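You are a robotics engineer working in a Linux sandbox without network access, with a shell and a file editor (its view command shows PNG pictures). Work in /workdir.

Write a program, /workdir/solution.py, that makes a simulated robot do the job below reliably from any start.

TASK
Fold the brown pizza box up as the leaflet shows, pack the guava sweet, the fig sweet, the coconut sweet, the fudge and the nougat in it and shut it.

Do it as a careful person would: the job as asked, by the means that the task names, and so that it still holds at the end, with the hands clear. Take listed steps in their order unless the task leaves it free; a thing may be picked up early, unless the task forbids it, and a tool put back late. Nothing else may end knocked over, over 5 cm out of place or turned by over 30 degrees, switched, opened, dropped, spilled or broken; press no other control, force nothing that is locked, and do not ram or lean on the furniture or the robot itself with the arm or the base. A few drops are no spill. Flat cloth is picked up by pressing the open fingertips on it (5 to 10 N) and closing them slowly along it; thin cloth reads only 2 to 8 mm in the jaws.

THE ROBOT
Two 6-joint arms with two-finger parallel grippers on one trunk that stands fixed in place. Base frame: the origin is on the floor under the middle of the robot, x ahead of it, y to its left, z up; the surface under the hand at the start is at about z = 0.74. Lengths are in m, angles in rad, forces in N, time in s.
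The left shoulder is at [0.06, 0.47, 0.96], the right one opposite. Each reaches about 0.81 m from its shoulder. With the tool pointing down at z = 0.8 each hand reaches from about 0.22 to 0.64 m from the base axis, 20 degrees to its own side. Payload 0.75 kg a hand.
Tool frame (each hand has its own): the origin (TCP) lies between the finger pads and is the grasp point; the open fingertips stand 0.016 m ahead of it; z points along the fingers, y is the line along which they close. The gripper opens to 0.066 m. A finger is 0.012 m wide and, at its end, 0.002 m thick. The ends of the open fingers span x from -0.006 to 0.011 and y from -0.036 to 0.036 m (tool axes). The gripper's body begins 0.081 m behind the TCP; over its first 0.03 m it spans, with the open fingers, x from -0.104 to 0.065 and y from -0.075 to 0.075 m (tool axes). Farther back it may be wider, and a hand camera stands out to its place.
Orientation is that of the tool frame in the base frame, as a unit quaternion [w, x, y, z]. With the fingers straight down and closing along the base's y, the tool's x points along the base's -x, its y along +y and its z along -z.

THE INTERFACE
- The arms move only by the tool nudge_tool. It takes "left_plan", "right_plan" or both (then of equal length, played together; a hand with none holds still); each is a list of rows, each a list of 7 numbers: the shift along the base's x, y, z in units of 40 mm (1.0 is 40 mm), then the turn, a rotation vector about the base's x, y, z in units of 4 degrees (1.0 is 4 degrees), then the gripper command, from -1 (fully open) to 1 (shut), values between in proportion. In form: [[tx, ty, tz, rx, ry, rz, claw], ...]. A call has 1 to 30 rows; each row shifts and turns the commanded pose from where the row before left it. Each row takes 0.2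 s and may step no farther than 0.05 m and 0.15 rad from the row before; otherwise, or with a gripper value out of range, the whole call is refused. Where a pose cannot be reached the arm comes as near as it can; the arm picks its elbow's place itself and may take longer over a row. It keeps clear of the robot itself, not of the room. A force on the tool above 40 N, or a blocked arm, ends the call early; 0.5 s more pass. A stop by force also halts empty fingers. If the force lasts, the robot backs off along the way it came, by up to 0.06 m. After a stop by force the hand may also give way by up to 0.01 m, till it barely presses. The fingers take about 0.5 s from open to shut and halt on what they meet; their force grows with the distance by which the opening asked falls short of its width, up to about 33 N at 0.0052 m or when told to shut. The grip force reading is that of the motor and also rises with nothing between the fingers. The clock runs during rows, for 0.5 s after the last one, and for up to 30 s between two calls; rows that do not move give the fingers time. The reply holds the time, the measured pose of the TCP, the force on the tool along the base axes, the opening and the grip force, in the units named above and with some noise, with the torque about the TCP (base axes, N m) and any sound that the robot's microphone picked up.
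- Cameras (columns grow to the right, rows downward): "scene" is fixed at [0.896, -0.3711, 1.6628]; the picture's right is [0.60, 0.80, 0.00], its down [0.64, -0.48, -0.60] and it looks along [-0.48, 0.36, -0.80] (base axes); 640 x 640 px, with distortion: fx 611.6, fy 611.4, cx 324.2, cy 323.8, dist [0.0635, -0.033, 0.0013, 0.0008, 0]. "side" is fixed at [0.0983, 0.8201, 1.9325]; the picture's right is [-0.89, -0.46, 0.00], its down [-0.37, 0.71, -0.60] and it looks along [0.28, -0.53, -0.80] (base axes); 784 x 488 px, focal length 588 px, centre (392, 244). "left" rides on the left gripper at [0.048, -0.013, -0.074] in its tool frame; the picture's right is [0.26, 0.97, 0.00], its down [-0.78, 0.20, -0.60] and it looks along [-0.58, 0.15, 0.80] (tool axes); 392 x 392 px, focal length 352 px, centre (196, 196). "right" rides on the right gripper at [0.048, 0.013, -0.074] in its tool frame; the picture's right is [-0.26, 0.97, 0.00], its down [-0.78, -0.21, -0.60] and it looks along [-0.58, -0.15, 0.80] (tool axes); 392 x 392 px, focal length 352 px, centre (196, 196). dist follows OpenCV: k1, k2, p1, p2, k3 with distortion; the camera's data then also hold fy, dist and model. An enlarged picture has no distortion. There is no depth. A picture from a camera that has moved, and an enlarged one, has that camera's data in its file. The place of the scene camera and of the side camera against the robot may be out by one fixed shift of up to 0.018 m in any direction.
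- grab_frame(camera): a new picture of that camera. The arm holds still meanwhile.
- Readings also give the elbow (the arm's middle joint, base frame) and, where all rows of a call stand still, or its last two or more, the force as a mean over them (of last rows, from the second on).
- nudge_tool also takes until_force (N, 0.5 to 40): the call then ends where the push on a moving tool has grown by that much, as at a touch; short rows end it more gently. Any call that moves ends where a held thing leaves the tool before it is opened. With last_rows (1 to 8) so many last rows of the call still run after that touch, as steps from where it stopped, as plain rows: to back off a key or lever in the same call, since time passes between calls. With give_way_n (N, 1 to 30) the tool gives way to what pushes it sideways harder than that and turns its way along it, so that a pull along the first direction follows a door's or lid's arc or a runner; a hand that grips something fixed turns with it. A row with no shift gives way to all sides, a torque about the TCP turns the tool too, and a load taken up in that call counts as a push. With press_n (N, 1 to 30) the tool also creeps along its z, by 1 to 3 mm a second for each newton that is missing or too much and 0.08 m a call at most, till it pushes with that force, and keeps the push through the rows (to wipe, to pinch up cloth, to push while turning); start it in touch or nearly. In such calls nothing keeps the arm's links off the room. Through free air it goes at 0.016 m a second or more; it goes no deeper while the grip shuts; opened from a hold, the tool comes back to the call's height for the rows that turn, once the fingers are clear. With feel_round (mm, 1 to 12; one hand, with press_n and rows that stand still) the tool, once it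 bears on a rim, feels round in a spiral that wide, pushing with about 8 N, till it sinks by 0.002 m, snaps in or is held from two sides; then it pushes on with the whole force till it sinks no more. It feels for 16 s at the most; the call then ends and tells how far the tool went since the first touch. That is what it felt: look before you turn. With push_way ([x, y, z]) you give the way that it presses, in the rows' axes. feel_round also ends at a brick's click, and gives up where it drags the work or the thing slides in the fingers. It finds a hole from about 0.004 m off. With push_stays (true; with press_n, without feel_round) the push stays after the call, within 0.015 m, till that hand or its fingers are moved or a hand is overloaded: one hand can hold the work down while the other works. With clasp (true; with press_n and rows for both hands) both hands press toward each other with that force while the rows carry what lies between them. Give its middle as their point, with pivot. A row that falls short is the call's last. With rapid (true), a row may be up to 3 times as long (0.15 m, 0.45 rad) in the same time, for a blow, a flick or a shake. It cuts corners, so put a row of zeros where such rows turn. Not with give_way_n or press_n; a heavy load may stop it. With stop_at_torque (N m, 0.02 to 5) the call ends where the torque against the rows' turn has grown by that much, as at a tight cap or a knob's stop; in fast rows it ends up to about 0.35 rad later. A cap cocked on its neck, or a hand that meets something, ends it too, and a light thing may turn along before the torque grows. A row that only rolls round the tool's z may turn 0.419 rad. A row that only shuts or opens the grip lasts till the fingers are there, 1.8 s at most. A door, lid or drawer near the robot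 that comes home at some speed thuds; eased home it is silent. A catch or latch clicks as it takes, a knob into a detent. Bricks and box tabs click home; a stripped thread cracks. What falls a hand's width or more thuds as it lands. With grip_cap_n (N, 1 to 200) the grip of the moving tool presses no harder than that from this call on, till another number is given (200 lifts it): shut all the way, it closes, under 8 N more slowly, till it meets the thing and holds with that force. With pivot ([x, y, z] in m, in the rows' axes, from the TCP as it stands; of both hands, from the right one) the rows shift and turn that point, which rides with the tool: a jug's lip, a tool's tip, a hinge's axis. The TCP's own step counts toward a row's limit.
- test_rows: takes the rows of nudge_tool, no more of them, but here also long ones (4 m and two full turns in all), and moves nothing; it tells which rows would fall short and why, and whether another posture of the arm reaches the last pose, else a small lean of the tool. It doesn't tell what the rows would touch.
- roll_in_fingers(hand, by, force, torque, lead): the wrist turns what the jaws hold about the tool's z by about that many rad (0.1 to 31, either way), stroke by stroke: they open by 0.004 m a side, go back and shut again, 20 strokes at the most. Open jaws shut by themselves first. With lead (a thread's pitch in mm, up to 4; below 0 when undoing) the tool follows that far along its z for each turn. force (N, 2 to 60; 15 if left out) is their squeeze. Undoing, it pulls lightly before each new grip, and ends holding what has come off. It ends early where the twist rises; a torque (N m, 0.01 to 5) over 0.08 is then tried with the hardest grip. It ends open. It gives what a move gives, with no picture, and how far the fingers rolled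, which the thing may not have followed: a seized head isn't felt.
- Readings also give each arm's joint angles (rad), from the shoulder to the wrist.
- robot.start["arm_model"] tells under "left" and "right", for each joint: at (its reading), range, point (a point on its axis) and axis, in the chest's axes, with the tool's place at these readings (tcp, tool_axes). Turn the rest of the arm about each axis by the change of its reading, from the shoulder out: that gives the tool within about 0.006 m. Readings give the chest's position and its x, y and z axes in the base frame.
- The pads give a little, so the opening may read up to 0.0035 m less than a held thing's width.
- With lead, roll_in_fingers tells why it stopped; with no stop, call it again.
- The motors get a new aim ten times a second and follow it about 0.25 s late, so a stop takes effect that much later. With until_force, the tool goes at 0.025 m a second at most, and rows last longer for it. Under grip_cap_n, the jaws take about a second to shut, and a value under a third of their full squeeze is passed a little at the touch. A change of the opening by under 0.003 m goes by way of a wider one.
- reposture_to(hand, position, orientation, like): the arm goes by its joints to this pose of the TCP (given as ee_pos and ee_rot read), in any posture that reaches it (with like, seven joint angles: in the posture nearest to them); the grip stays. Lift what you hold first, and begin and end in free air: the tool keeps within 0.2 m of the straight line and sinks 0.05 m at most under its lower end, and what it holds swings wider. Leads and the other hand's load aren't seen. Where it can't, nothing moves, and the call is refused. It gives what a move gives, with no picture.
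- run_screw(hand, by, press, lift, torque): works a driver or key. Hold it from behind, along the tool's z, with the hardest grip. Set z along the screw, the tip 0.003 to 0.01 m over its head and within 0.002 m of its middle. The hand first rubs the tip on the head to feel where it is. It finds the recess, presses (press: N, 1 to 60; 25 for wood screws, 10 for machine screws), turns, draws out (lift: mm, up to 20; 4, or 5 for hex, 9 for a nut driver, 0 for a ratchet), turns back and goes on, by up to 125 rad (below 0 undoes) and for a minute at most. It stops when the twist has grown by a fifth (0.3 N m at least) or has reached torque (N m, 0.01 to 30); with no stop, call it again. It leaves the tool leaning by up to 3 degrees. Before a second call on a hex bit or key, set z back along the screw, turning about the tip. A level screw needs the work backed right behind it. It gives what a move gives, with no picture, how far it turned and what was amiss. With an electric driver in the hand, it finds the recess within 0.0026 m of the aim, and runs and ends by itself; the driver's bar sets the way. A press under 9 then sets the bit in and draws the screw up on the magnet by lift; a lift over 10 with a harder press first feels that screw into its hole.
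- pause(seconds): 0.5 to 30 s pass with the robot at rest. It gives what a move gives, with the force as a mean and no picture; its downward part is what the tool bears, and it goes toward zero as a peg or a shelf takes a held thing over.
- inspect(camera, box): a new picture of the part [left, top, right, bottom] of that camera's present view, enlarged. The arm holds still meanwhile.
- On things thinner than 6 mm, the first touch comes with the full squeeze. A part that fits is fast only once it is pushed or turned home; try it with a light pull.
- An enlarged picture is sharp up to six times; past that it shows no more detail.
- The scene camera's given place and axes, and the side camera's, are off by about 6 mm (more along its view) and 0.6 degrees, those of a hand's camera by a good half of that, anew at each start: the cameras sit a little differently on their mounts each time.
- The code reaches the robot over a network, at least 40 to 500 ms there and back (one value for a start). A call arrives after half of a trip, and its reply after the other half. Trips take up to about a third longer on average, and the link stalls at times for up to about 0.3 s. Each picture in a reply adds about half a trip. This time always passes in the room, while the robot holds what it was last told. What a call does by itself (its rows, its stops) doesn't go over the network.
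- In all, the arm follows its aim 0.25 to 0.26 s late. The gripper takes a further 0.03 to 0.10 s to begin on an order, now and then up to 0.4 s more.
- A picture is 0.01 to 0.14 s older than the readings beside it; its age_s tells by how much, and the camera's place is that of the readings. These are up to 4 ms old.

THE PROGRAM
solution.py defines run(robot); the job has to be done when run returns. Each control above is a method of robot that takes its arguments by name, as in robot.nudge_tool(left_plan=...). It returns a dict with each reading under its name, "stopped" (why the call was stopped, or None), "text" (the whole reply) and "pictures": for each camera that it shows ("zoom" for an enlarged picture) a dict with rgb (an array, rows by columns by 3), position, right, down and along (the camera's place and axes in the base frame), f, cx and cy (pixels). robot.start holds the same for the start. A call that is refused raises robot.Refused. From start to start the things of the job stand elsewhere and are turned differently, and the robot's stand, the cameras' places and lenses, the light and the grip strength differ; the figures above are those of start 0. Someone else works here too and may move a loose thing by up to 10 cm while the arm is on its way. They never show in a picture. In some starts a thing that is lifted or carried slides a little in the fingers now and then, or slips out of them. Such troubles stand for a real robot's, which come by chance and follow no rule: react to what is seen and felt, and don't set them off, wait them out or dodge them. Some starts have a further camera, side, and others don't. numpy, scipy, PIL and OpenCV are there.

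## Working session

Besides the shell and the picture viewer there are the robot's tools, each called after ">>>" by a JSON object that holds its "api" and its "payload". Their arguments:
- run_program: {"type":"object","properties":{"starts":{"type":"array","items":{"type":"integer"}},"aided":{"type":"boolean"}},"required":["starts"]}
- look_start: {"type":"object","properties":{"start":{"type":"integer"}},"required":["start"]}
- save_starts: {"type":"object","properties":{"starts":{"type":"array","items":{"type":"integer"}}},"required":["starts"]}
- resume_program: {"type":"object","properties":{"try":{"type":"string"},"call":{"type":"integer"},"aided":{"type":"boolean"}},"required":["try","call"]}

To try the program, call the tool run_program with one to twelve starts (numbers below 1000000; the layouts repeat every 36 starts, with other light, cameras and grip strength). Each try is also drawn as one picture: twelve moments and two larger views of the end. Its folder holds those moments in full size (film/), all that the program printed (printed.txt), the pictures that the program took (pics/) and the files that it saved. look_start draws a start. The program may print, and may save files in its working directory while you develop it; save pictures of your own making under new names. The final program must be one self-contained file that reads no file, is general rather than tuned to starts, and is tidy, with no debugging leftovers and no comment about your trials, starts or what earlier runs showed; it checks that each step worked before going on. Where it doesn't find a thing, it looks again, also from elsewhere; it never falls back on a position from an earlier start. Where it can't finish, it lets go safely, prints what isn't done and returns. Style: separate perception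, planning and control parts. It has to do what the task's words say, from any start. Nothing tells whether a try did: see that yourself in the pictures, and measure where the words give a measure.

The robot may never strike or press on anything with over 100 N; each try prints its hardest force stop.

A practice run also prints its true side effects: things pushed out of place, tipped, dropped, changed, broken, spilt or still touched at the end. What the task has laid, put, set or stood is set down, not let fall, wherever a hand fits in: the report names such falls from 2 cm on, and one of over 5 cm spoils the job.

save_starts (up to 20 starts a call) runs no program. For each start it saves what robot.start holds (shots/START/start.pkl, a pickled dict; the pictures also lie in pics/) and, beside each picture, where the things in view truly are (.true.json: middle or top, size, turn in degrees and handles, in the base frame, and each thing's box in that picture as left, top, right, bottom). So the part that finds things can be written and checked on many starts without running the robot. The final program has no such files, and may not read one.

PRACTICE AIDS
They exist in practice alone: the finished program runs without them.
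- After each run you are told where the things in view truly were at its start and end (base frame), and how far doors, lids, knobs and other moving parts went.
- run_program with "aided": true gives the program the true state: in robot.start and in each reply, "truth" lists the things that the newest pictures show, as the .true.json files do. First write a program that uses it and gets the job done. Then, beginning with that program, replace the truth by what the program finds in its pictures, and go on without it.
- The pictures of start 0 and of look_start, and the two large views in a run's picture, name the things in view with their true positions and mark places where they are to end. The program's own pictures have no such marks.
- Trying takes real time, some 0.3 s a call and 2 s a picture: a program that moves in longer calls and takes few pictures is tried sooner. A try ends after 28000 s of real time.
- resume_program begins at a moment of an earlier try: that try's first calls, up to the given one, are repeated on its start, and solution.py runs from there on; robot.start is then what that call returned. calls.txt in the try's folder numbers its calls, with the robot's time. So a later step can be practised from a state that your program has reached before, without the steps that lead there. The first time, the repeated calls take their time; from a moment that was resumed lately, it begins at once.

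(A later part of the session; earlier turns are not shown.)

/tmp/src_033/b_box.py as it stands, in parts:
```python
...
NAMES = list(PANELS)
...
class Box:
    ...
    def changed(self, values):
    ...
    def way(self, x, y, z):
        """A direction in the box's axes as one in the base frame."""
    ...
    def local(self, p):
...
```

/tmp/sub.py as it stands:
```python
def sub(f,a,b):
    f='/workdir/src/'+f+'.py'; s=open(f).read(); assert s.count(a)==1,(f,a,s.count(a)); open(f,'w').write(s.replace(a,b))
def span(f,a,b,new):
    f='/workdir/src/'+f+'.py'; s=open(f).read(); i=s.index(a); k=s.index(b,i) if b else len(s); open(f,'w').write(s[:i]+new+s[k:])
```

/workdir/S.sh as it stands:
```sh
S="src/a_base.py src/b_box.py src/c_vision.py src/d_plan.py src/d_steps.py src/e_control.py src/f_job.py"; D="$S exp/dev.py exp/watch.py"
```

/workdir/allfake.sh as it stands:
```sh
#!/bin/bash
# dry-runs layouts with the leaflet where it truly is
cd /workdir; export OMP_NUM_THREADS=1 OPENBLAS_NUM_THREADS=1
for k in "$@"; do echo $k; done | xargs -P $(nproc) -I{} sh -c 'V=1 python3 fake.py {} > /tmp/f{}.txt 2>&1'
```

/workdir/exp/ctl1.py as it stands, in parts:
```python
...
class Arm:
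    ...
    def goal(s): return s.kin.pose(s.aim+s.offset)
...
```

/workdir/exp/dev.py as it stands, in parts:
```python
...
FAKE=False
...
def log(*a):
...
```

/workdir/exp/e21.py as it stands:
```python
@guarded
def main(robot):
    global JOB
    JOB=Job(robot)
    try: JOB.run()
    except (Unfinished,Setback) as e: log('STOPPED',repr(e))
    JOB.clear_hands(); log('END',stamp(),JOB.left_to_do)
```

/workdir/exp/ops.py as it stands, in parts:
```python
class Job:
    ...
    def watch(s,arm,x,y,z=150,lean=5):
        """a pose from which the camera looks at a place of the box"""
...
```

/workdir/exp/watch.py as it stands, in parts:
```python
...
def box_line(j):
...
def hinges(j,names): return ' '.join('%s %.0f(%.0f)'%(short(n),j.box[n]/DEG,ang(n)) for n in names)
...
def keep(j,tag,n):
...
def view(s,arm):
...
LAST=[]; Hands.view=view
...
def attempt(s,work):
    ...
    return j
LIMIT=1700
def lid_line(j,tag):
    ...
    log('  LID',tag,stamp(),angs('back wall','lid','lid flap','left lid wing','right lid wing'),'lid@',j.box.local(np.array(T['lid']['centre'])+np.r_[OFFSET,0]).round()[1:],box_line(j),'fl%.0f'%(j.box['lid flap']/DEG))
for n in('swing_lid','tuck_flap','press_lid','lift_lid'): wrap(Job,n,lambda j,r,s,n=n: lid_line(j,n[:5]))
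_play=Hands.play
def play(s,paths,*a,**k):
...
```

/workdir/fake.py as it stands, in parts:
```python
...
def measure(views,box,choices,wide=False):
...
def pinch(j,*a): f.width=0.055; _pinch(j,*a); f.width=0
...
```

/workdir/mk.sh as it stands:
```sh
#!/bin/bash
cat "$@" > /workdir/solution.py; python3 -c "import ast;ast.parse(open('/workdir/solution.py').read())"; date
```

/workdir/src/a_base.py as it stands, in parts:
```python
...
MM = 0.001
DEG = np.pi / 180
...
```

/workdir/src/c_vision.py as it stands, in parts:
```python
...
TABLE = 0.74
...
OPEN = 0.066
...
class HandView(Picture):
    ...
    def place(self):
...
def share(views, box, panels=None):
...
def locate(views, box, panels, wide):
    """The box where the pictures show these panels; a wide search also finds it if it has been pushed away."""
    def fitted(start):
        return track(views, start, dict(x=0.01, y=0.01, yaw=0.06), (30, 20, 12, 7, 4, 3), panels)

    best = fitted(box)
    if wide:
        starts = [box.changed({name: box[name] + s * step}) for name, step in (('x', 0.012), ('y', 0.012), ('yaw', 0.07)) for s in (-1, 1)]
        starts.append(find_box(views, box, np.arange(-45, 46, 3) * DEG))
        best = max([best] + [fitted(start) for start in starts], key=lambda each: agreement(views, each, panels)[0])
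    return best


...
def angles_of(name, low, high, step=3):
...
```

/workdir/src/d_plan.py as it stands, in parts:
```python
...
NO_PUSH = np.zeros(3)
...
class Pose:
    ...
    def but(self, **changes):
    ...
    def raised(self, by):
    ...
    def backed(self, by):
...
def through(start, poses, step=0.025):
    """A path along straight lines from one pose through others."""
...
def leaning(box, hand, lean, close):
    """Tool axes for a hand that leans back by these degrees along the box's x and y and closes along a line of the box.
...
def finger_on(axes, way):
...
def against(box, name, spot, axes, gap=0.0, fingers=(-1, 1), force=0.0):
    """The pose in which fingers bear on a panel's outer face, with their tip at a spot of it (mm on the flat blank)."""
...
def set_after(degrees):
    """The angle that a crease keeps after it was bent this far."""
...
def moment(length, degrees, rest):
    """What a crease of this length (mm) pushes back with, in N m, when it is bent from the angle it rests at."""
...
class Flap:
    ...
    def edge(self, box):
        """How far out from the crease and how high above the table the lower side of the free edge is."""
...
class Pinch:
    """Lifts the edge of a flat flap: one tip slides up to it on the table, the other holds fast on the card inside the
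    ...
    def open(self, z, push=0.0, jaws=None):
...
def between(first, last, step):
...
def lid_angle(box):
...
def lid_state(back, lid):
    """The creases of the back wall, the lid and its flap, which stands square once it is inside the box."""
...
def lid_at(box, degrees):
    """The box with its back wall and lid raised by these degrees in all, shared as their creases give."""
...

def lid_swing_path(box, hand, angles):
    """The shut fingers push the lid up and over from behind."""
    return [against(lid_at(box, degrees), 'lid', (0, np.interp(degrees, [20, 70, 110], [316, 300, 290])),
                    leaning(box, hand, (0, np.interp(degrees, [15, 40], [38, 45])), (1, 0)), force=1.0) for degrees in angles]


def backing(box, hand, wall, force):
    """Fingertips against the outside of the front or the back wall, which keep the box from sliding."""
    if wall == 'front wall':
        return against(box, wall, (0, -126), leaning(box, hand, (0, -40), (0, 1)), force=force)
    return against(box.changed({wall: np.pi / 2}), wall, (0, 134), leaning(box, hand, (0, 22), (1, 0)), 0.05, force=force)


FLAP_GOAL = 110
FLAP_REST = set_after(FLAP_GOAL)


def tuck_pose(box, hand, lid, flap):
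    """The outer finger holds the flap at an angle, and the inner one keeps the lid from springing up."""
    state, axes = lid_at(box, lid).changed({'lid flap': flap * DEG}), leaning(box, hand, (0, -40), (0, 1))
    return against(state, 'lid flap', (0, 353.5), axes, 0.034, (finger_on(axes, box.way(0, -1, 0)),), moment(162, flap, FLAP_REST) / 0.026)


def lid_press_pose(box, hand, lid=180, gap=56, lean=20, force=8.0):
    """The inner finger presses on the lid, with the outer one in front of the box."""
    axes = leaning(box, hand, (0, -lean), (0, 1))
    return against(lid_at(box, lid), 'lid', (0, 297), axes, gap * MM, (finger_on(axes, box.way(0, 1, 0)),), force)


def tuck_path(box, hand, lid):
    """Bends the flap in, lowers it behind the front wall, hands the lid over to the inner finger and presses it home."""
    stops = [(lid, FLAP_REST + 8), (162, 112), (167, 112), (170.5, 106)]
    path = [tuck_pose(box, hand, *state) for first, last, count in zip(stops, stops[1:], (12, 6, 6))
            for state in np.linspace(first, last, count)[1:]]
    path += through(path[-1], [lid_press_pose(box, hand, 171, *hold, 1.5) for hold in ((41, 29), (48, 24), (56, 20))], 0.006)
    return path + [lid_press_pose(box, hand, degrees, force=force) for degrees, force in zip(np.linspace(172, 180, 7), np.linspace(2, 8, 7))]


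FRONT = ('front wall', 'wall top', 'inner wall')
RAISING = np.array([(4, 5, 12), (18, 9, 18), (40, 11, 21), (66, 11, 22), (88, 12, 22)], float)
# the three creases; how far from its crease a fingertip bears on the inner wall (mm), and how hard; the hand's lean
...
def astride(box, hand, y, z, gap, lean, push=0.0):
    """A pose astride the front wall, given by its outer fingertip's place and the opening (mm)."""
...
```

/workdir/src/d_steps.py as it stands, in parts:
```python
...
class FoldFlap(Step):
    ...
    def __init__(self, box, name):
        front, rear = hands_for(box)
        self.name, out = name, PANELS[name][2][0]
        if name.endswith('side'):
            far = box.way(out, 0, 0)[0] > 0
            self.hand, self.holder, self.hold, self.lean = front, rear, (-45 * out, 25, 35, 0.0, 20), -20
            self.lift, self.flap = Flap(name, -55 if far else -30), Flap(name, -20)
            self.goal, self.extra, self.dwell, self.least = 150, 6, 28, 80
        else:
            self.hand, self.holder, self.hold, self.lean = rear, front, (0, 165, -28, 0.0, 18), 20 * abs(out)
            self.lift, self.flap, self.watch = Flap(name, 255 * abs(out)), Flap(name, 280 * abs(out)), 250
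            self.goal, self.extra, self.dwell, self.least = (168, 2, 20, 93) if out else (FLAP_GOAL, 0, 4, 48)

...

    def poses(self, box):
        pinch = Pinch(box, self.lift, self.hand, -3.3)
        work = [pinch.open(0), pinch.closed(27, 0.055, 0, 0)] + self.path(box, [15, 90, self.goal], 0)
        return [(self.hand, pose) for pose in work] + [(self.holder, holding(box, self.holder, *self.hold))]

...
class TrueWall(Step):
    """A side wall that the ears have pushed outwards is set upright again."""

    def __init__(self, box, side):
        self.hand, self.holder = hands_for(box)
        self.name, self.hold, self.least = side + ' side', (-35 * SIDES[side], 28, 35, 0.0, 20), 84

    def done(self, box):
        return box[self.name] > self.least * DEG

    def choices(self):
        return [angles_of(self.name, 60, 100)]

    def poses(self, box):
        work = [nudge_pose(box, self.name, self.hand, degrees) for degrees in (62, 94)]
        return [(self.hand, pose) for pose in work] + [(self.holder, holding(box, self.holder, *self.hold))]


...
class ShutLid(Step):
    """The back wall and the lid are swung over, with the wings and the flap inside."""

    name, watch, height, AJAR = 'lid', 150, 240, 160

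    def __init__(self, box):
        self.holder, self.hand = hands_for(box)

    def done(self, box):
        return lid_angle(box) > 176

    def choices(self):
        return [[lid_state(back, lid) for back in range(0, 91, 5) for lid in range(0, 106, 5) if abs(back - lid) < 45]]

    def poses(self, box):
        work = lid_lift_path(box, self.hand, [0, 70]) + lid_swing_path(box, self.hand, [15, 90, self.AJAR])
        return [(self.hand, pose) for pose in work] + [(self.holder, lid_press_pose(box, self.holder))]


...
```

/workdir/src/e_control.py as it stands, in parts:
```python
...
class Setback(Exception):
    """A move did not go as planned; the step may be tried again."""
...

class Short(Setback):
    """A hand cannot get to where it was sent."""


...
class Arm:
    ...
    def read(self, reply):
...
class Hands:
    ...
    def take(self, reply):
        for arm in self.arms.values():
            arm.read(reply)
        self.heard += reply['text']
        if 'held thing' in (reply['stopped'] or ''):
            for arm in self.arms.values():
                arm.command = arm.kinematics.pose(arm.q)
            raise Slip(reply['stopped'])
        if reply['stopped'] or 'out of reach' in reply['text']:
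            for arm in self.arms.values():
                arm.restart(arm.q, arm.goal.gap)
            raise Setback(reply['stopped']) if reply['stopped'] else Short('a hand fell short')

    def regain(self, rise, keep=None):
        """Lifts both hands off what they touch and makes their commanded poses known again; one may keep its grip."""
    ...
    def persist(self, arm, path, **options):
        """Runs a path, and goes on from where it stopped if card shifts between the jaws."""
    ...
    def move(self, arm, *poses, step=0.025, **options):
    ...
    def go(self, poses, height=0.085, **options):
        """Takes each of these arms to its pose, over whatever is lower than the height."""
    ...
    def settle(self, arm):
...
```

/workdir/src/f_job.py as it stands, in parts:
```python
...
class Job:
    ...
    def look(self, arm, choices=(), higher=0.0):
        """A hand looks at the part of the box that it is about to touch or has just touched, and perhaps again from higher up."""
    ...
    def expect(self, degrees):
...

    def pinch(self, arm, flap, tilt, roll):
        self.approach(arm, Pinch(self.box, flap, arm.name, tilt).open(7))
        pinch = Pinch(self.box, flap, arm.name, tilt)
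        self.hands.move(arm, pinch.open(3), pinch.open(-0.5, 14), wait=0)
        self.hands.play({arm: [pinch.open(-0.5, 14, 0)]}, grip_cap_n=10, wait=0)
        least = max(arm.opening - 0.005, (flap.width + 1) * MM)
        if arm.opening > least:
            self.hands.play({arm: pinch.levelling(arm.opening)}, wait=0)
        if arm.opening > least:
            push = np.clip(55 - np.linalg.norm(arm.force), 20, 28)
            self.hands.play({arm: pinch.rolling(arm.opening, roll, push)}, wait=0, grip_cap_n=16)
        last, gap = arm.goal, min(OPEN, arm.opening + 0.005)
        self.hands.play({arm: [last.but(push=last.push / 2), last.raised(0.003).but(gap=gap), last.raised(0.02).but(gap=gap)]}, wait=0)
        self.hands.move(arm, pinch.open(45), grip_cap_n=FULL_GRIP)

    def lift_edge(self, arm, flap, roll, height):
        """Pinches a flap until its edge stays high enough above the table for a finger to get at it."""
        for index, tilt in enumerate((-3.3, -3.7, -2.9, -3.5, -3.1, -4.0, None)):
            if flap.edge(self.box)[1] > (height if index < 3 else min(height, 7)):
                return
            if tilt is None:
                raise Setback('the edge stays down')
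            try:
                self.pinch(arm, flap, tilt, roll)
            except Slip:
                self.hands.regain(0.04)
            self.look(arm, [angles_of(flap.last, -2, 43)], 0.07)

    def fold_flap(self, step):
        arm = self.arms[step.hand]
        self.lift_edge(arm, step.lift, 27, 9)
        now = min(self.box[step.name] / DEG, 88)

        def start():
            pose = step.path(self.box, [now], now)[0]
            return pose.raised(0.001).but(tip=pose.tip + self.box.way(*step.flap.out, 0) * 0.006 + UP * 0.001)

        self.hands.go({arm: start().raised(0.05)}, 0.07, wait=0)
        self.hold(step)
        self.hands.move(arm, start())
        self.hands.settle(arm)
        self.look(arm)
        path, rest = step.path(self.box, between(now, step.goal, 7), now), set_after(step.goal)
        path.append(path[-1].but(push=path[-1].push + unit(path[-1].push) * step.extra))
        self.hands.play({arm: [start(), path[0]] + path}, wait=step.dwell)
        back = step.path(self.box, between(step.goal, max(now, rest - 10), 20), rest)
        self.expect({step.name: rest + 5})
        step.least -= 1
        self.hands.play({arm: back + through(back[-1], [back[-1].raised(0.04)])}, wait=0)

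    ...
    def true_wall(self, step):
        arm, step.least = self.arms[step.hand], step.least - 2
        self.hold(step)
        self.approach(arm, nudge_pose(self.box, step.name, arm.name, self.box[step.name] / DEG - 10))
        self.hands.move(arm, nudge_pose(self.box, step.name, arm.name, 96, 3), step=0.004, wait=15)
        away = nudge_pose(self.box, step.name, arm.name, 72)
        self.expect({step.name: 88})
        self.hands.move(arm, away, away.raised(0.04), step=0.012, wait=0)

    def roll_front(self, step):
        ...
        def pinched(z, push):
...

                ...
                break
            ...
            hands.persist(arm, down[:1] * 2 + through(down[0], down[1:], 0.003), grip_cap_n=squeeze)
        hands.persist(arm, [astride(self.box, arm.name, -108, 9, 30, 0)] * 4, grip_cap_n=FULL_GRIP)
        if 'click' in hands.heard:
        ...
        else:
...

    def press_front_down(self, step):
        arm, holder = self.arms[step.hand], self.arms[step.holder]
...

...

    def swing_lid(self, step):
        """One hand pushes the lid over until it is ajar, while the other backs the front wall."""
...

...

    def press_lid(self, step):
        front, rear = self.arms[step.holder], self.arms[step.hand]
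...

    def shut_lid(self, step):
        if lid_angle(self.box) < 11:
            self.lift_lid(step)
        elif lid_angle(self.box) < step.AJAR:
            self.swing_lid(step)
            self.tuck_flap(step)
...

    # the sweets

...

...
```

```bash
cd /workdir; cp -r src /tmp/src_039; cat > /tmp/e.py <<'E'
exec(open('/tmp/sub.py').read())
span('d_plan','def lid_swing_path','FRONT = (','''def lid_swing_path(box, hand, angles):
    """The shut fingers push the lid up and over from behind; they rub towards its end, which draws the back wall upright."""
    return [against(lid_at(box, degrees), 'lid', (0, np.interp(degrees, [20, 45, 150], [316, 298, 308])),
                    leaning(box, hand, (0, np.interp(degrees, [15, 40], [38, 45])), (1, 0)), force=1.0) for degrees in angles]


def backing(box, hand):
    """The shut fingers against the outside of the front wall, which keep the box from sliding."""
    return against(box, 'front wall', (0, -126), leaning(box, hand, (0, -40), (0, 1)))


def fork_pose(box, hand, degrees):
    """The inner finger bears on the lid near its crease, and the outer one comes to stand behind the back wall."""
    state = lid_at(box, degrees)
    spots = np.array([(0, 136.5, -1.5), (0, 205, -1.5)]) * MM
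    wall, lid = box.local(state.place([NAMES.index('back wall'), NAMES.index('lid')], spots))
    axes = leaning(box, hand, (0, min(np.arctan2(lid[2] - wall[2], wall[1] - lid[1]) / DEG, 52)), (0, 1))
    return against(state, 'lid', (0, 205), axes, OPEN, (finger_on(axes, box.way(0, -1, 0)),), np.interp(degrees, [90, 150], [0, 2.5]))


FLAP_GOAL = 110
FLAP_REST = set_after(FLAP_GOAL)


def lid_over(box, degrees, flap=FLAP_REST):
    """The box with its lid at this angle to the table, while the back wall stays as it is."""
    return box.changed({'lid': degrees * DEG - box['back wall'], 'lid flap': flap * DEG})


def tuck_pose(box, hand, lid, flap):
    """The outer finger holds the flap at an angle, and the inner one keeps the lid from springing up."""
    axes = leaning(box, hand, (0, -40), (0, 1))
    return against(lid_over(box, lid, flap), 'lid flap', (0, 353.5), axes, 0.034, (finger_on(axes, box.way(0, -1, 0)),),
                   moment(162, flap, FLAP_REST) / 0.026)


def flap_lookout(box, hand):
    """A pose from which the camera sees the whole flap of a lid that is ajar."""
    pose = tuck_pose(box, hand, lid_angle(box), FLAP_REST).backed(0.075)
    return pose.but(tip=pose.tip + pose.axes[:, 0] * 0.06, gap=OPEN)


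def lid_press_pose(box, hand, lid=180, gap=62, lean=20, force=8.0):
    """The inner finger presses on the lid, with the outer one in front of the box."""
    axes = leaning(box, hand, (0, -lean), (0, 1))
    return against(lid_over(box, lid), 'lid', (0, 297), axes, gap * MM, (finger_on(axes, box.way(0, 1, 0)),), force)


def tuck_path(box, hand):
    """Bends the flap in, lowers it behind the front wall, hands the lid over to the inner finger and presses it home."""
    lid = lid_angle(box)
    stops = [(lid, 15), (lid, FLAP_REST + 8), (max(lid, 162), 112), (167, 112), (170.5, 106)]
    path = [tuck_pose(box, hand, *state) for first, last, count in zip(stops, stops[1:], (8, 12, 6, 6))
            for state in np.linspace(first, last, count)[1:]]
    path += through(path[-1], [lid_press_pose(box, hand, 171, *hold, 1.5) for hold in ((41, 29), (50, 24), (62, 20))], 0.006)
    return path + [lid_press_pose(box, hand, degrees, force=force) for degrees, force in zip(np.linspace(172, 180, 7), np.linspace(2, 8, 7))]


''')
span('f_job','    def swing_lid','    def press_lid','''    def back_front(self, step):
        arm, stop = self.arms[step.holder], backing(self.box, step.holder)
        self.hands.go({arm: stop.backed(0.02)}, 0.1)
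        self.hands.settle(arm)
        self.hands.move(arm, stop, step=0.01)

    def swing_lid(self, step):
        """One hand pushes the lid nearly shut and lets it spring back, so that it stays about upright."""
        arm, now = self.arms[step.hand], lid_angle(self.box)
        path = lid_swing_path(self.box, arm.name, np.r_[between(now - 4, step.AJAR, 5), [step.AJAR] * 4, between(step.AJAR, 75, 12)])
        first, last = (pose.but(tip=pose.tip + self.box.way(0, 0.03, 0), push=NO_PUSH) for pose in (path[0], path[-1]))
        self.back_front(step)
        self.hands.go({arm: first}, first.tip[2] - TABLE + 0.08)
        self.hands.settle(arm)
        self.box = self.box.changed(lid_state(52, 40))
        self.hands.play({arm: through(first, path[:1], 0.01) + path + through(path[-1], [last, last.raised(0.03)])}, wait=0)

    def hold_ajar(self, step):
        """The open rear hand brings the lid down until it is ajar; gives the way by which that hand came."""
        arm = self.arms[step.hand]
        path = [fork_pose(self.box, arm.name, degrees) for degrees in between(min(lid_angle(self.box), 110) - 10, step.AJAR, 4)]
        outside = path[0].but(tip=path[0].tip + self.box.way(0, 0.045, 0), push=NO_PUSH)
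        self.back_front(step)
        self.hands.go({arm: outside}, 0.26)
        self.hands.settle(arm)
        self.hands.play({arm: through(outside, path[:1], 0.015) + path})
        self.box = lid_at(self.box, step.AJAR)
        return [outside] + path

    def tuck_flap(self, step):
        """The rear hand holds the lid ajar and backs the box, while the front hand pushes the flap in."""
        rear, front, hands = self.arms[step.hand], self.arms[step.holder], self.hands
        way_in = self.hold_ajar(step)
        hands.move(front, front.goal.backed(0.06), flap_lookout(self.box, front.name))
        self.box = measure([hands.view(front)], self.box, step.ajar_choices())
        tuck = tuck_path(self.box, front.name)
        hands.move(front, tuck[0].backed(0.015))
        hands.settle(front)
        tuck, forwards = through(front.goal, tuck[:1], 0.006) + tuck, self.box.way(0, -1, 0)
        backs = [rear.goal.but(push=rear.goal.push + forwards * max(-pose.push @ forwards, 0)) for pose in tuck]
        self.box = lid_at(self.box, 180)
        hands.play({front: tuck, rear: backs}, wait=8)
        hands.move(front, tuck[-1].raised(0.002), tuck[-1].backed(0.11), step=0.015, wait=0)
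        hands.play({rear: [pose.but(push=NO_PUSH) for pose in way_in[:0:-2]] + through(way_in[1], way_in[:1])}, wait=0)

''')
span('f_job','    def shut_lid','    # the sweets','''    def shut_lid(self, step):
        stage = np.searchsorted([11, 70, 165], lid_angle(self.box))
        (self.lift_lid, self.swing_lid, self.tuck_flap, self.press_lid)[stage](step)

''')
sub('d_steps',"'lid', 150, 240, 160","'lid', 150, 240, 156")
sub('d_steps','''    def poses(self, box):
        work = lid_lift_path''','''    def ajar_choices(self):
        return [[lid_state(back, total - back) for back in (78, 84, 90) for total in range(144, 167, 2)], angles_of('lid flap', -5, 70, 5)]

    def poses(self, box):
        work = lid_lift_path''')
sub('d_steps',"[(self.holder, lid_press_pose(box, self.holder))]","[(self.holder, lid_press_pose(lid_at(box, 180), self.holder))]")
# walls
sub('d_steps',"self.least = 150, 6, 28, 80","self.least = 145 if far else 150, 6, 28, 80")
sub('d_steps',"28, 35, 0.0, 20), 84","28, 35, 0.0, 20), 82")
sub('d_steps','''"""A side wall that the ears have pushed outwards is set upright again."""''','''"""A side wall that the ears have pushed outwards is set nearly upright; leaning inwards, it would stop the front wall's strip."""''')
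sub('f_job',"arm.name, 96, 3), step=0.004, wait=15)","arm.name, 94, 1.5), step=0.004, wait=5)")
span('f_job',"        hands.persist(arm, [astride(self.box, arm.name, -108","    def press_front_down",'''        letting_go = through(arm.goal, [pinched(10, 0)], 0.004) + [astride(self.box, arm.name, -108, 10, 30, 0)] * 4
        if 'click' in hands.heard:
            self.expect(dict.fromkeys(FRONT + ('left side', 'right side', 'left front ear', 'right front ear'), 90))
            self.attempt(lambda: hands.persist(arm, letting_go))
            self.press_front_down(step)
        else:
            hands.persist(arm, letting_go)
            hands.move(arm, *(astride(self.box, arm.name, *place) for place in ((-122, 14, 66, 12), (-145, 26, 66, 32), (-160, 80, 66, 32))),
                       step=0.01, wait=0)

''')
# pinch
sub('f_job',"def pinch(self, arm, flap, tilt, roll):","def pinch(self, arm, flap, tilt, roll, ease):")
sub('f_job',"push = np.clip(55 - np.linalg.norm(arm.force), 20, 28)","push = np.clip(720 / np.linalg.norm(arm.force), 18, 27) - ease")
span('f_job',"        for index, tilt in enumerate((-3.3","    def fold_flap",'''        ease = 0
        for index, tilt in enumerate((-3.3, -3.7, -2.9, -3.5, -3.1, -4.0, None)):
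            if flap.edge(self.box)[1] > (height if index < 3 else min(height, 7)):
                return
            if tilt is None:
                raise Setback('the edge stays down')
            try:
                self.pinch(arm, flap, tilt, roll, ease)
            except (Slip, Overload) as trouble:
                ease = min(ease + 3 * isinstance(trouble, Overload), 6)
                self.hands.regain(0.04)
            self.look(arm, [angles_of(flap.last, -2, 43)], 0.07)

''')
sub('e_control','''class Short(Setback):''','''class Overload(Setback):
    """A hand was stopped by force."""


class Short(Setback):''')
sub('e_control',"raise Setback(reply['stopped']) if","raise Overload(reply['stopped']) if")
sub('c_vision',"(('x', 0.012), ('y', 0.012), ('yaw', 0.07)) for s in (-1, 1)]","(('x', 0.012), ('y', 0.012), ('y', 0.03), ('yaw', 0.07))\n                  for s in (-1, 1)]")
E
python3 /tmp/e.py
python3 - <<'E'
s=open('/workdir/exp/watch.py').read()
s=s.replace("for n in('swing_lid','tuck_flap','press_lid','lift_lid')","for n in('swing_lid','tuck_flap','press_lid','lift_lid','hold_ajar')")
s+='''_tuck_path=tuck_path
def tuck_path(box,hand):
    log('   ajar',box_line(JOB),hinges(JOB,('back wall','lid','lid flap')),'sh%.2f'%share(LAST[-1:],box)); keep(JOB,'ajar',1); return _tuck_path(box,hand)
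_rolling=Pinch.rolling
def rolling(s,gap,last,push):
    if not FAKE: log('   roll F%.0f push %.0f'%(max(np.linalg.norm(a.force) for a in JOB.arms.values()),push))
    return _rolling(s,gap,last,push)
Pinch.rolling=rolling
'''
open('/workdir/exp/watch.py','w').write(s)
E
. ./S.sh; ./mk.sh $D exp/e21.py; sed -n 80,140p fake.py
```

```text
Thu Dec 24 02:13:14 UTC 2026
    for pair in zip(*(G['survey_poses'](j.box,h) for h in j.arms)): j.views_from(dict(zip(j.arms,pair)),0)
    j.scan(); g=G['Ground'](fixed,j.box,j.sweets.values()); xy=G['PLAN'].xy
    x0=float(os.environ.get('LEAF',0.53)); g.headroom=np.maximum(x0-xy[...,0],np.abs(xy[...,1])-0.25); g.room=np.minimum(g.headroom,xy[...,0]-float(os.environ.get('EDGE',0.2)))
    j.room=G['Room'](g,{h:a.kinematics for h,a in j.arms.items()})
J.survey=survey
def measure(views,box,choices,wide=False):
    if choices and len(choices[0])==16: n=list(choices[0][0])[0]; return box.changed({n:16*DEG})
    return box
G.update(measure=measure,track=lambda v,b,*a:b,share=lambda *a:0.8,agreement=lambda *a:(100,100),find_sweet=lambda v,n,b,near=None:WORLD[n])
G['Hands'].view=lambda s,arm:None
_put=J.put
def put(j,grip,placed): f.width=placed.size[grip.across]; _put(j,grip,placed); WORLD[placed.name]=placed; f.width=0
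_take=J.take
def take(j,name,grip): f.width=j.sweets[name].size[grip.across]; _take(j,name,grip)
_pinch=J.pinch
def pinch(j,*a): f.width=0.055; _pinch(j,*a); f.width=0
J.put,J.take,J.pinch=put,take,pinch; f.width=0
try: G['run'](f)
finally:
    G['LOG'].flush()
    for l in open(f'log.txt'):
        if l.startswith(('NEAR','SING',' SETB',' drag','END','STOPPED','CRASH')) or (os.environ.get('V') and not l.startswith((' ov','  look'))): print(l.strip().replace("'","")[:170])
    print('time',f.t,'calls',G['SPY'].n)
```

```bash
cd /workdir; python3 - <<'E'
exec(open('/tmp/sub.py').read())
sub('f_job','tuck[-1].backed(0.11), step=0.015','tuck[-1].backed(0.13), step=0.02')
E
. ./S.sh; ./mk.sh $D exp/e21.py; nproc; LEAF=0.62 ./allfake.sh 9 12 22; LEAF=0.53 ./allfake.sh 29; for k in 9 12 22 29; do echo == $k; sed -n '/MARK packed/,$p' /tmp/f$k.txt; done
```

```text
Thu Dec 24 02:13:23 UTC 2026
2
== 9
MARK packed 187
NEAR 198 shut_lid>swing_lid {right carriage-lid flap: 0, right cube-lid: 0, right wrist-lid flap: 1}
NEAR 204 tuck_flap>hold_ajar {right carriage-lid: 0, right rails-lid: 0, right blob-left lid wing: 0}
ajar at 374,20,180 BW 88(0) lid 68(0) LF 58(0) sh0.80
MARK Shut lid 211
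END #212 t644 []
time 644.1999999999999 calls 212
== 12
MARK packed 196
NEAR 207 shut_lid>swing_lid {right carriage-lid flap: 0, right cube-lid: 0, right wrist-lid flap: 1}
NEAR 213 tuck_flap>hold_ajar {right carriage-lid: 0, right rails-lid: 0, right blob-left lid wing: 0}
ajar at 374,20,-180 BW 88(0) lid 68(0) LF 58(0) sh0.80
MARK Shut lid 220
END #221 t669 []
time 669.4999999999998 calls 221
== 22
MARK packed 186
NEAR 197 shut_lid>swing_lid {left carriage-lid flap: 0, left cube-lid: 0, left wrist-lid flap: 1}
NEAR 203 tuck_flap>hold_ajar {left carriage-lid: 0, left rails-lid: 0, left blob-right lid wing: 1}
ajar at 374,-20,-0 BW 88(0) lid 68(0) LF 58(0) sh0.80
MARK Shut lid 210
END #211 t638 []
time 637.7000000000002 calls 211
== 29
MARK packed 208
NEAR 219 shut_lid>swing_lid {right carriage-lid flap: 0, right cube-lid: 0, right wrist-lid flap: 1}
NEAR 225 tuck_flap>hold_ajar {right carriage-lid: 0, right cube-lid: 0, right blob-left lid wing: 0, right rails-lid: 0}
ajar at 358,30,180 BW 88(0) lid 68(0) LF 58(0) sh0.80
SING/JUMP right [ 77.  55. 181. 108.  54. -12.]
SING/JUMP right [ 72.  55. 189. 142.  58. -49.]
MARK Shut lid 232
END #233 t695 []
time 694.7 calls 233
```

```bash
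cd /workdir; sed -i 's/^LIMIT=1700/LIMIT=1450/' exp/watch.py; . ./S.sh; ./mk.sh $D exp/e21.py
```

```text
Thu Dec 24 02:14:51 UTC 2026
```

>>> {"api": "run_program", "payload": {"starts": [39,49,53,57], "aided": true}}

```text
start 39: the program ran to its end; ended at 1204 s after 545 calls; force stops 2, the hardest at 46 N; side effects: none; picture: runs/040_start39/film.png
truly, at the start (base frame, m): brown pizza box middle [0.384, 0.113, 0.741], turned 171.0 degrees; guava sweet middle [0.276, 0.352, 0.753], turned 37.0 degrees; brown pizza box inside top [0.384, 0.112, 0.743], turned 171.0 degrees; fig sweet middle [0.672, 0.319, 0.754], turned 17.0 degrees; coconut sweet middle [0.448, 0.437, 0.751], turned 39.0 degrees; fudge middle [0.573, -0.375, 0.752], turned 50.0 degrees; nougat middle [0.531, -0.097, 0.752], turned -95.0 degrees; brown pizza box back wall middle [0.365, -0.006, 0.741], turned to -0.0 degrees (shut 90.0, open 0.0); brown pizza box front wall middle [0.403, 0.233, 0.741], turned to -0.0 degrees (shut 90.0, open 0.0); brown pizza box wall top middle [0.407, 0.26, 0.741], turned to -0.0 degrees (shut 90.0, open 0.0); brown pizza box right front ear middle [0.289, 0.252, 0.741], turned to -0.0 degrees (shut 90.0, open 0.0); brown pizza box inner wall middle [0.411, 0.286, 0.741], turned to 0.0 degrees (shut 90.0, open 0.0); brown pizza box lid middle [0.348, -0.12, 0.741], turned to 0.0 degrees (shut 90.0, open 0.0); brown pizza box right back ear middle [0.251, 0.012, 0.741], turned to 0.0 degrees (shut 90.0, open 0.0); brown pizza box left back ear middle [0.48, -0.023, 0.741], turned to 0.0 degrees (shut 90.0, open 0.0); brown pizza box right side middle [0.27, 0.131, 0.741], turned to 0.0 degrees (shut 90.0, open 0.0)
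truly, at the end (base frame, m): brown pizza box middle [0.347, 0.044, 0.741], turned -176.0 degrees; guava sweet middle [0.302, 0.082, 0.756], turned 5.0 degrees; brown pizza box inside top [0.347, 0.042, 0.743], turned -176.0 degrees; fig sweet middle [0.383, 0.09, 0.757], turned 4.0 degrees; coconut sweet middle [0.347, 0.038, 0.754], turned 3.0 degrees; nougat middle [0.311, -0.013, 0.755], turned -176.0 degrees; brown pizza box wall top middle [0.339, 0.137, 0.79], turned to 79.4 degrees (shut 90.0, open 0.0); brown pizza box front wall middle [0.339, 0.14, 0.766], turned to 89.5 degrees (shut 90.0, open 0.0); brown pizza box inner wall middle [0.34, 0.133, 0.767], turned to 99.6 degrees (shut 90.0, open 0.0); brown pizza box left front ear middle [0.401, 0.142, 0.765], turned to 89.6 degrees (shut 90.0, open 0.0); brown pizza box right front ear middle [0.277, 0.132, 0.766], turned to 89.6 degrees (shut 90.0, open 0.0); brown pizza box lid flap middle [0.34, 0.129, 0.763], turned to 85.6 degrees (shut 90.0, open 0.0); brown pizza box right back ear middle [0.289, -0.054, 0.766], turned to 89.4 degrees (shut 90.0, open 0.0); brown pizza box back wall middle [0.354, -0.053, 0.766], turned to 87.9 degrees (shut 90.0, open 0.0); brown pizza box lid middle [0.347, 0.037, 0.786], turned to 94.2 degrees (shut 90.0, open 0.0); brown pizza box left side middle [0.438, 0.051, 0.766], turned to 90.1 degrees (shut 90.0, open 0.0)
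truly, parts that move: brown pizza box back wall turns from 90 (shut) to 0 (open) degrees: -0 at the start, -0.2 to 90.5 on the way, 87.9 at the end; brown pizza box front wall turns from 90 (shut) to 0 (open) degrees: -0 at the start, -0.3 to 91.3 on the way, 89.5 at the end; brown pizza box wall top turns from 90 (shut) to 0 (open) degrees: -0 at the start, -0.1 to 94.6 on the way, 79.4 at the end; brown pizza box right front ear turns from 90 (shut) to 0 (open) degrees: -0 at the start, -44.6 to 165 on the way, 89.6 at the end; brown pizza box inner wall turns from 90 (shut) to 0 (open) degrees: 0 at the start, -0.1 to 110.4 on the way, 99.6 at the end; brown pizza box lid turns from 90 (shut) to 0 (open) degrees: 0 at the start, -1.3 to 94.2 on the way, 94.2 at the end; brown pizza box right back ear turns from 90 (shut) to 0 (open) degrees: 0 at the start, -44.6 to 163.4 on the way, 89.4 at the end; brown pizza box left back ear turns from 90 (shut) to 0 (open) degrees: 0 at the start, -76.3 to 166 on the way, 89.5 at the end

start 49: the program ran to its end; ended at 749 s after 354 calls; force stops 4, the hardest at 44 N; side effects: none; picture: runs/040_start49/film.png
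truly, at the start (base frame, m): brown pizza box middle [0.332, 0.065, 0.741], turned 145.0 degrees; guava sweet middle [0.508, 0.279, 0.753], turned 50.0 degrees; brown pizza box inside top [0.331, 0.064, 0.743], turned 145.0 degrees; fig sweet middle [0.396, 0.375, 0.754], turned -131.0 degrees; coconut sweet middle [0.562, 0.453, 0.751], turned -147.0 degrees; fudge middle [0.562, -0.355, 0.752], turned -17.0 degrees; nougat middle [0.48, -0.439, 0.752], turned 151.0 degrees; brown pizza box left back ear middle [0.359, -0.099, 0.741], turned to 0.0 degrees (shut 90.0, open 0.0); brown pizza box left lid wing middle [0.283, -0.192, 0.741], turned to 0.0 degrees (shut 90.0, open 0.0); brown pizza box left side middle [0.427, 0.0, 0.741], turned to 0.0 degrees (shut 90.0, open 0.0); brown pizza box back wall middle [0.263, -0.034, 0.741], turned to -0.0 degrees (shut 90.0, open 0.0); leaflet middle [0.647, -0.083, 0.873], turned -99.0 degrees; brown pizza box lid middle [0.198, -0.129, 0.741], turned to -0.0 degrees (shut 90.0, open 0.0); brown pizza box right front ear middle [0.306, 0.232, 0.741], turned to -0.0 degrees (shut 90.0, open 0.0); brown pizza box wall top middle [0.416, 0.187, 0.741], turned to -0.0 degrees (shut 90.0, open 0.0); brown pizza box front wall middle [0.4, 0.165, 0.741], turned to -0.0 degrees (shut 90.0, open 0.0)
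truly, at the end (base frame, m): brown pizza box middle [0.388, 0.003, 0.741], turned 179.0 degrees; guava sweet middle [0.414, 0.482, 0.753], turned 0.0 degrees; brown pizza box inside top [0.388, 0.001, 0.743], turned 179.0 degrees; fig sweet middle [0.396, 0.375, 0.754], turned -131.0 degrees; coconut sweet middle [0.562, 0.453, 0.751], turned -147.0 degrees; fudge middle [0.562, -0.355, 0.752], turned -17.0 degrees; nougat middle [0.48, -0.439, 0.752], turned 151.0 degrees; brown pizza box lid flap middle [0.384, -0.345, 0.742], turned to 0.4 degrees (shut 90.0, open 0.0); brown pizza box right lid wing middle [0.28, -0.236, 0.742], turned to 0.6 degrees (shut 90.0, open 0.0); brown pizza box lid middle [0.386, -0.234, 0.742], turned to -0.1 degrees (shut 90.0, open 0.0); brown pizza box left lid wing middle [0.491, -0.238, 0.742], turned to 0.3 degrees (shut 90.0, open 0.0); brown pizza box wall top middle [0.39, 0.131, 0.782], turned to 30.1 degrees (shut 90.0, open 0.0); brown pizza box inner wall middle [0.389, 0.109, 0.794], turned to 76.2 degrees (shut 90.0, open 0.0); brown pizza box front wall middle [0.39, 0.115, 0.76], turned to 50.0 degrees (shut 90.0, open 0.0); brown pizza box right front ear middle [0.328, 0.097, 0.765], turned to 89.2 degrees (shut 90.0, open 0.0); brown pizza box back wall middle [0.387, -0.118, 0.742], turned to 0.0 degrees (shut 90.0, open 0.0)
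truly, parts that move: brown pizza box left back ear turns from 90 (shut) to 0 (open) degrees: 0 at the start, -72.9 to 167.9 on the way, 90.5 at the end; brown pizza box left lid wing turns from 90 (shut) to 0 (open) degrees: 0 at the start, 0 to 0.5 on the way, 0.3 at the end; brown pizza box left side turns from 90 (shut) to 0 (open) degrees: 0 at the start, 0 to 159.2 on the way, 91.2 at the end; brown pizza box back wall turns from 90 (shut) to 0 (open) degrees: -0 at the start, -0.1 to 0.4 on the way, 0 at the end; brown pizza box lid turns from 90 (shut) to 0 (open) degrees: -0 at the start, -0.4 to 0.1 on the way, -0.1 at the end; brown pizza box right front ear turns from 90 (shut) to 0 (open) degrees: -0 at the start, -68 to 165.3 on the way, 89.2 at the end; brown pizza box wall top turns from 90 (shut) to 0 (open) degrees: -0 at the start, -0 to 78 on the way, 30.1 at the end; brown pizza box front wall turns from 90 (shut) to 0 (open) degrees: -0 at the start, -0.2 to 91.5 on the way, 50 at the end

start 53: the program ran to its end; ended at 696 s after 297 calls; force stops 2, the hardest at 40 N; side effects: none; picture: runs/040_start53/film.png
truly, at the start (base frame, m): brown pizza box middle [0.432, 0.068, 0.741], turned -179.0 degrees; guava sweet middle [0.323, 0.336, 0.753], turned -68.0 degrees; brown pizza box inside top [0.432, 0.066, 0.743], turned -179.0 degrees; fig sweet middle [0.67, 0.281, 0.754], turned 24.0 degrees; coconut sweet middle [0.441, 0.438, 0.751], turned 33.0 degrees; fudge middle [0.42, -0.486, 0.752], turned 167.0 degrees; nougat middle [0.561, -0.375, 0.752], turned -139.0 degrees; brown pizza box inner wall middle [0.428, 0.243, 0.741], turned to 0.0 degrees (shut 90.0, open 0.0); brown pizza box wall top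 middle [0.429, 0.216, 0.741], turned to -0.0 degrees (shut 90.0, open 0.0); brown pizza box front wall middle [0.429, 0.189, 0.741], turned to -0.0 degrees (shut 90.0, open 0.0); brown pizza box left front ear middle [0.545, 0.192, 0.741], turned to -0.0 degrees (shut 90.0, open 0.0); brown pizza box right front ear middle [0.314, 0.188, 0.741], turned to -0.0 degrees (shut 90.0, open 0.0); brown pizza box right back ear middle [0.319, -0.055, 0.741], turned to 0.0 degrees (shut 90.0, open 0.0); brown pizza box right lid wing middle [0.331, -0.174, 0.741], turned to 0.0 degrees (shut 90.0, open 0.0); brown pizza box back wall middle [0.434, -0.053, 0.741], turned to -0.0 degrees (shut 90.0, open 0.0); brown pizza box lid middle [0.437, -0.168, 0.741], turned to 0.0 degrees (shut 90.0, open 0.0)
truly, at the end (base frame, m): brown pizza box middle [0.392, -0.011, 0.741], turned -178.0 degrees; guava sweet middle [0.323, 0.336, 0.753], turned -68.0 degrees; brown pizza box inside top [0.392, -0.013, 0.743], turned -178.0 degrees; fig sweet middle [0.67, 0.281, 0.754], turned 24.0 degrees; coconut sweet middle [0.441, 0.438, 0.751], turned 33.0 degrees; fudge middle [0.42, -0.486, 0.752], turned 167.0 degrees; nougat middle [0.561, -0.375, 0.752], turned -139.0 degrees; brown pizza box lid flap middle [0.405, -0.358, 0.742], turned to 0.3 degrees (shut 90.0, open 0.0); brown pizza box right lid wing middle [0.295, -0.254, 0.742], turned to 0.3 degrees (shut 90.0, open 0.0); brown pizza box lid middle [0.401, -0.247, 0.742], turned to -0.1 degrees (shut 90.0, open 0.0); brown pizza box left lid wing middle [0.507, -0.246, 0.742], turned to 0.3 degrees (shut 90.0, open 0.0); brown pizza box wall top middle [0.387, 0.118, 0.781], turned to 28.9 degrees (shut 90.0, open 0.0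); brown pizza box inner wall middle [0.388, 0.098, 0.795], turned to 75.8 degrees (shut 90.0, open 0.0); brown pizza box right back ear middle [0.33, -0.107, 0.767], turned to 88.7 degrees (shut 90.0, open 0.0); brown pizza box back wall middle [0.397, -0.132, 0.742], turned to 0.1 degrees (shut 90.0, open 0.0); brown pizza box front wall middle [0.388, 0.102, 0.76], turned to 48.7 degrees (shut 90.0, open 0.0)
truly, parts that move: brown pizza box inner wall turns from 90 (shut) to 0 (open) degrees: 0 at the start, 0 to 133.7 on the way, 75.8 at the end; brown pizza box wall top turns from 90 (shut) to 0 (open) degrees: -0 at the start, -0 to 75.8 on the way, 28.9 at the end; brown pizza box front wall turns from 90 (shut) to 0 (open) degrees: -0 at the start, -0.2 to 91.4 on the way, 48.7 at the end; brown pizza box left front ear turns from 90 (shut) to 0 (open) degrees: -0 at the start, -76.1 to 162.8 on the way, 88.4 at the end; brown pizza box right front ear turns from 90 (shut) to 0 (open) degrees: -0 at the start, -34.6 to 165.6 on the way, 88.9 at the end; brown pizza box right back ear turns from 90 (shut) to 0 (open) degrees: 0 at the start, -34.6 to 164.2 on the way, 88.7 at the end; brown pizza box right lid wing turns from 90 (shut) to 0 (open) degrees: 0 at the start, 0 to 0.4 on the way, 0.3 at the end; brown pizza box back wall turns from 90 (shut) to 0 (open) degrees: -0 at the start, -0.1 to 0.6 on the way, 0.1 at the end

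start 57: the program ran to its end; ended at 1098 s after 514 calls; force stops 0; side effects: none; picture: runs/040_start57/film.png
truly, at the start (base frame, m): brown pizza box middle [0.378, 0.045, 0.741], turned 177.0 degrees; guava sweet middle [0.395, 0.319, 0.753], turned 160.0 degrees; brown pizza box inside top [0.378, 0.043, 0.743], turned 177.0 degrees; fig sweet middle [0.641, 0.31, 0.754], turned 119.0 degrees; coconut sweet middle [0.6, 0.223, 0.751], turned 162.0 degrees; fudge middle [0.325, -0.486, 0.752], turned -142.0 degrees; nougat middle [0.581, -0.479, 0.752], turned 166.0 degrees; brown pizza box lid middle [0.366, -0.191, 0.741], turned to 0.0 degrees (shut 90.0, open 0.0); brown pizza box back wall middle [0.372, -0.076, 0.741], turned to -0.0 degrees (shut 90.0, open 0.0); brown pizza box left lid wing middle [0.471, -0.2, 0.741], turned to 0.0 degrees (shut 90.0, open 0.0); brown pizza box right lid wing middle [0.26, -0.189, 0.741], turned to 0.0 degrees (shut 90.0, open 0.0); brown pizza box left back ear middle [0.487, -0.081, 0.741], turned to 0.0 degrees (shut 90.0, open 0.0); brown pizza box lid flap middle [0.36, -0.302, 0.741], turned to 0.0 degrees (shut 90.0, open 0.0); brown pizza box right back ear middle [0.256, -0.07, 0.741], turned to 0.0 degrees (shut 90.0, open 0.0); brown pizza box left side middle [0.493, 0.039, 0.741], turned to 0.0 degrees (shut 90.0, open 0.0); leaflet middle [0.68, -0.099, 0.873], turned -99.0 degrees
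truly, at the end (base frame, m): brown pizza box middle [0.358, 0.036, 0.741], turned -179.0 degrees; guava sweet middle [0.317, 0.078, 0.756], turned -179.0 degrees; brown pizza box inside top [0.358, 0.034, 0.743], turned -179.0 degrees; fig sweet middle [0.398, 0.08, 0.757], turned -179.0 degrees; coconut sweet middle [0.36, 0.032, 0.754], turned -179.0 degrees; fudge middle [0.402, -0.016, 0.755], turned -178.0 degrees; nougat middle [0.318, -0.019, 0.755], turned -179.0 degrees; brown pizza box wall top middle [0.356, 0.129, 0.79], turned to 89.0 degrees (shut 90.0, open 0.0); brown pizza box front wall middle [0.356, 0.133, 0.766], turned to 89.4 degrees (shut 90.0, open 0.0); brown pizza box right front ear middle [0.294, 0.128, 0.766], turned to 89.6 degrees (shut 90.0, open 0.0); brown pizza box inner wall middle [0.356, 0.126, 0.766], turned to 90.1 degrees (shut 90.0, open 0.0); brown pizza box lid flap middle [0.356, 0.121, 0.763], turned to 85.2 degrees (shut 90.0, open 0.0); brown pizza box left front ear middle [0.418, 0.13, 0.765], turned to 89.6 degrees (shut 90.0, open 0.0); brown pizza box back wall middle [0.36, -0.062, 0.766], turned to 87.6 degrees (shut 90.0, open 0.0); brown pizza box right back ear middle [0.295, -0.059, 0.765], turned to 89.4 degrees (shut 90.0, open 0.0); brown pizza box left back ear middle [0.424, -0.056, 0.765], turned to 89.5 degrees (shut 90.0, open 0.0)
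truly, parts that move: brown pizza box lid turns from 90 (shut) to 0 (open) degrees: 0 at the start, -1.3 to 94.5 on the way, 94.5 at the end; brown pizza box back wall turns from 90 (shut) to 0 (open) degrees: -0 at the start, -0.3 to 90.5 on the way, 87.6 at the end; brown pizza box left lid wing turns from 90 (shut) to 0 (open) degrees: 0 at the start, 0 to 172 on the way, 100.8 at the end; brown pizza box right lid wing turns from 90 (shut) to 0 (open) degrees: 0 at the start, 0 to 172 on the way, 101.1 at the end; brown pizza box left back ear turns from 90 (shut) to 0 (open) degrees: 0 at the start, -73.8 to 165.2 on the way, 89.5 at the end; brown pizza box lid flap turns from 90 (shut) to 0 (open) degrees: 0 at the start, 0 to 129.3 on the way, 85.2 at the end; brown pizza box right back ear turns from 90 (shut) to 0 (open) degrees: 0 at the start, -49.1 to 162.2 on the way, 89.4 at the end; brown pizza box left side turns from 90 (shut) to 0 (open) degrees: 0 at the start, 0 to 159.1 on the way, 91.4 at the end
```

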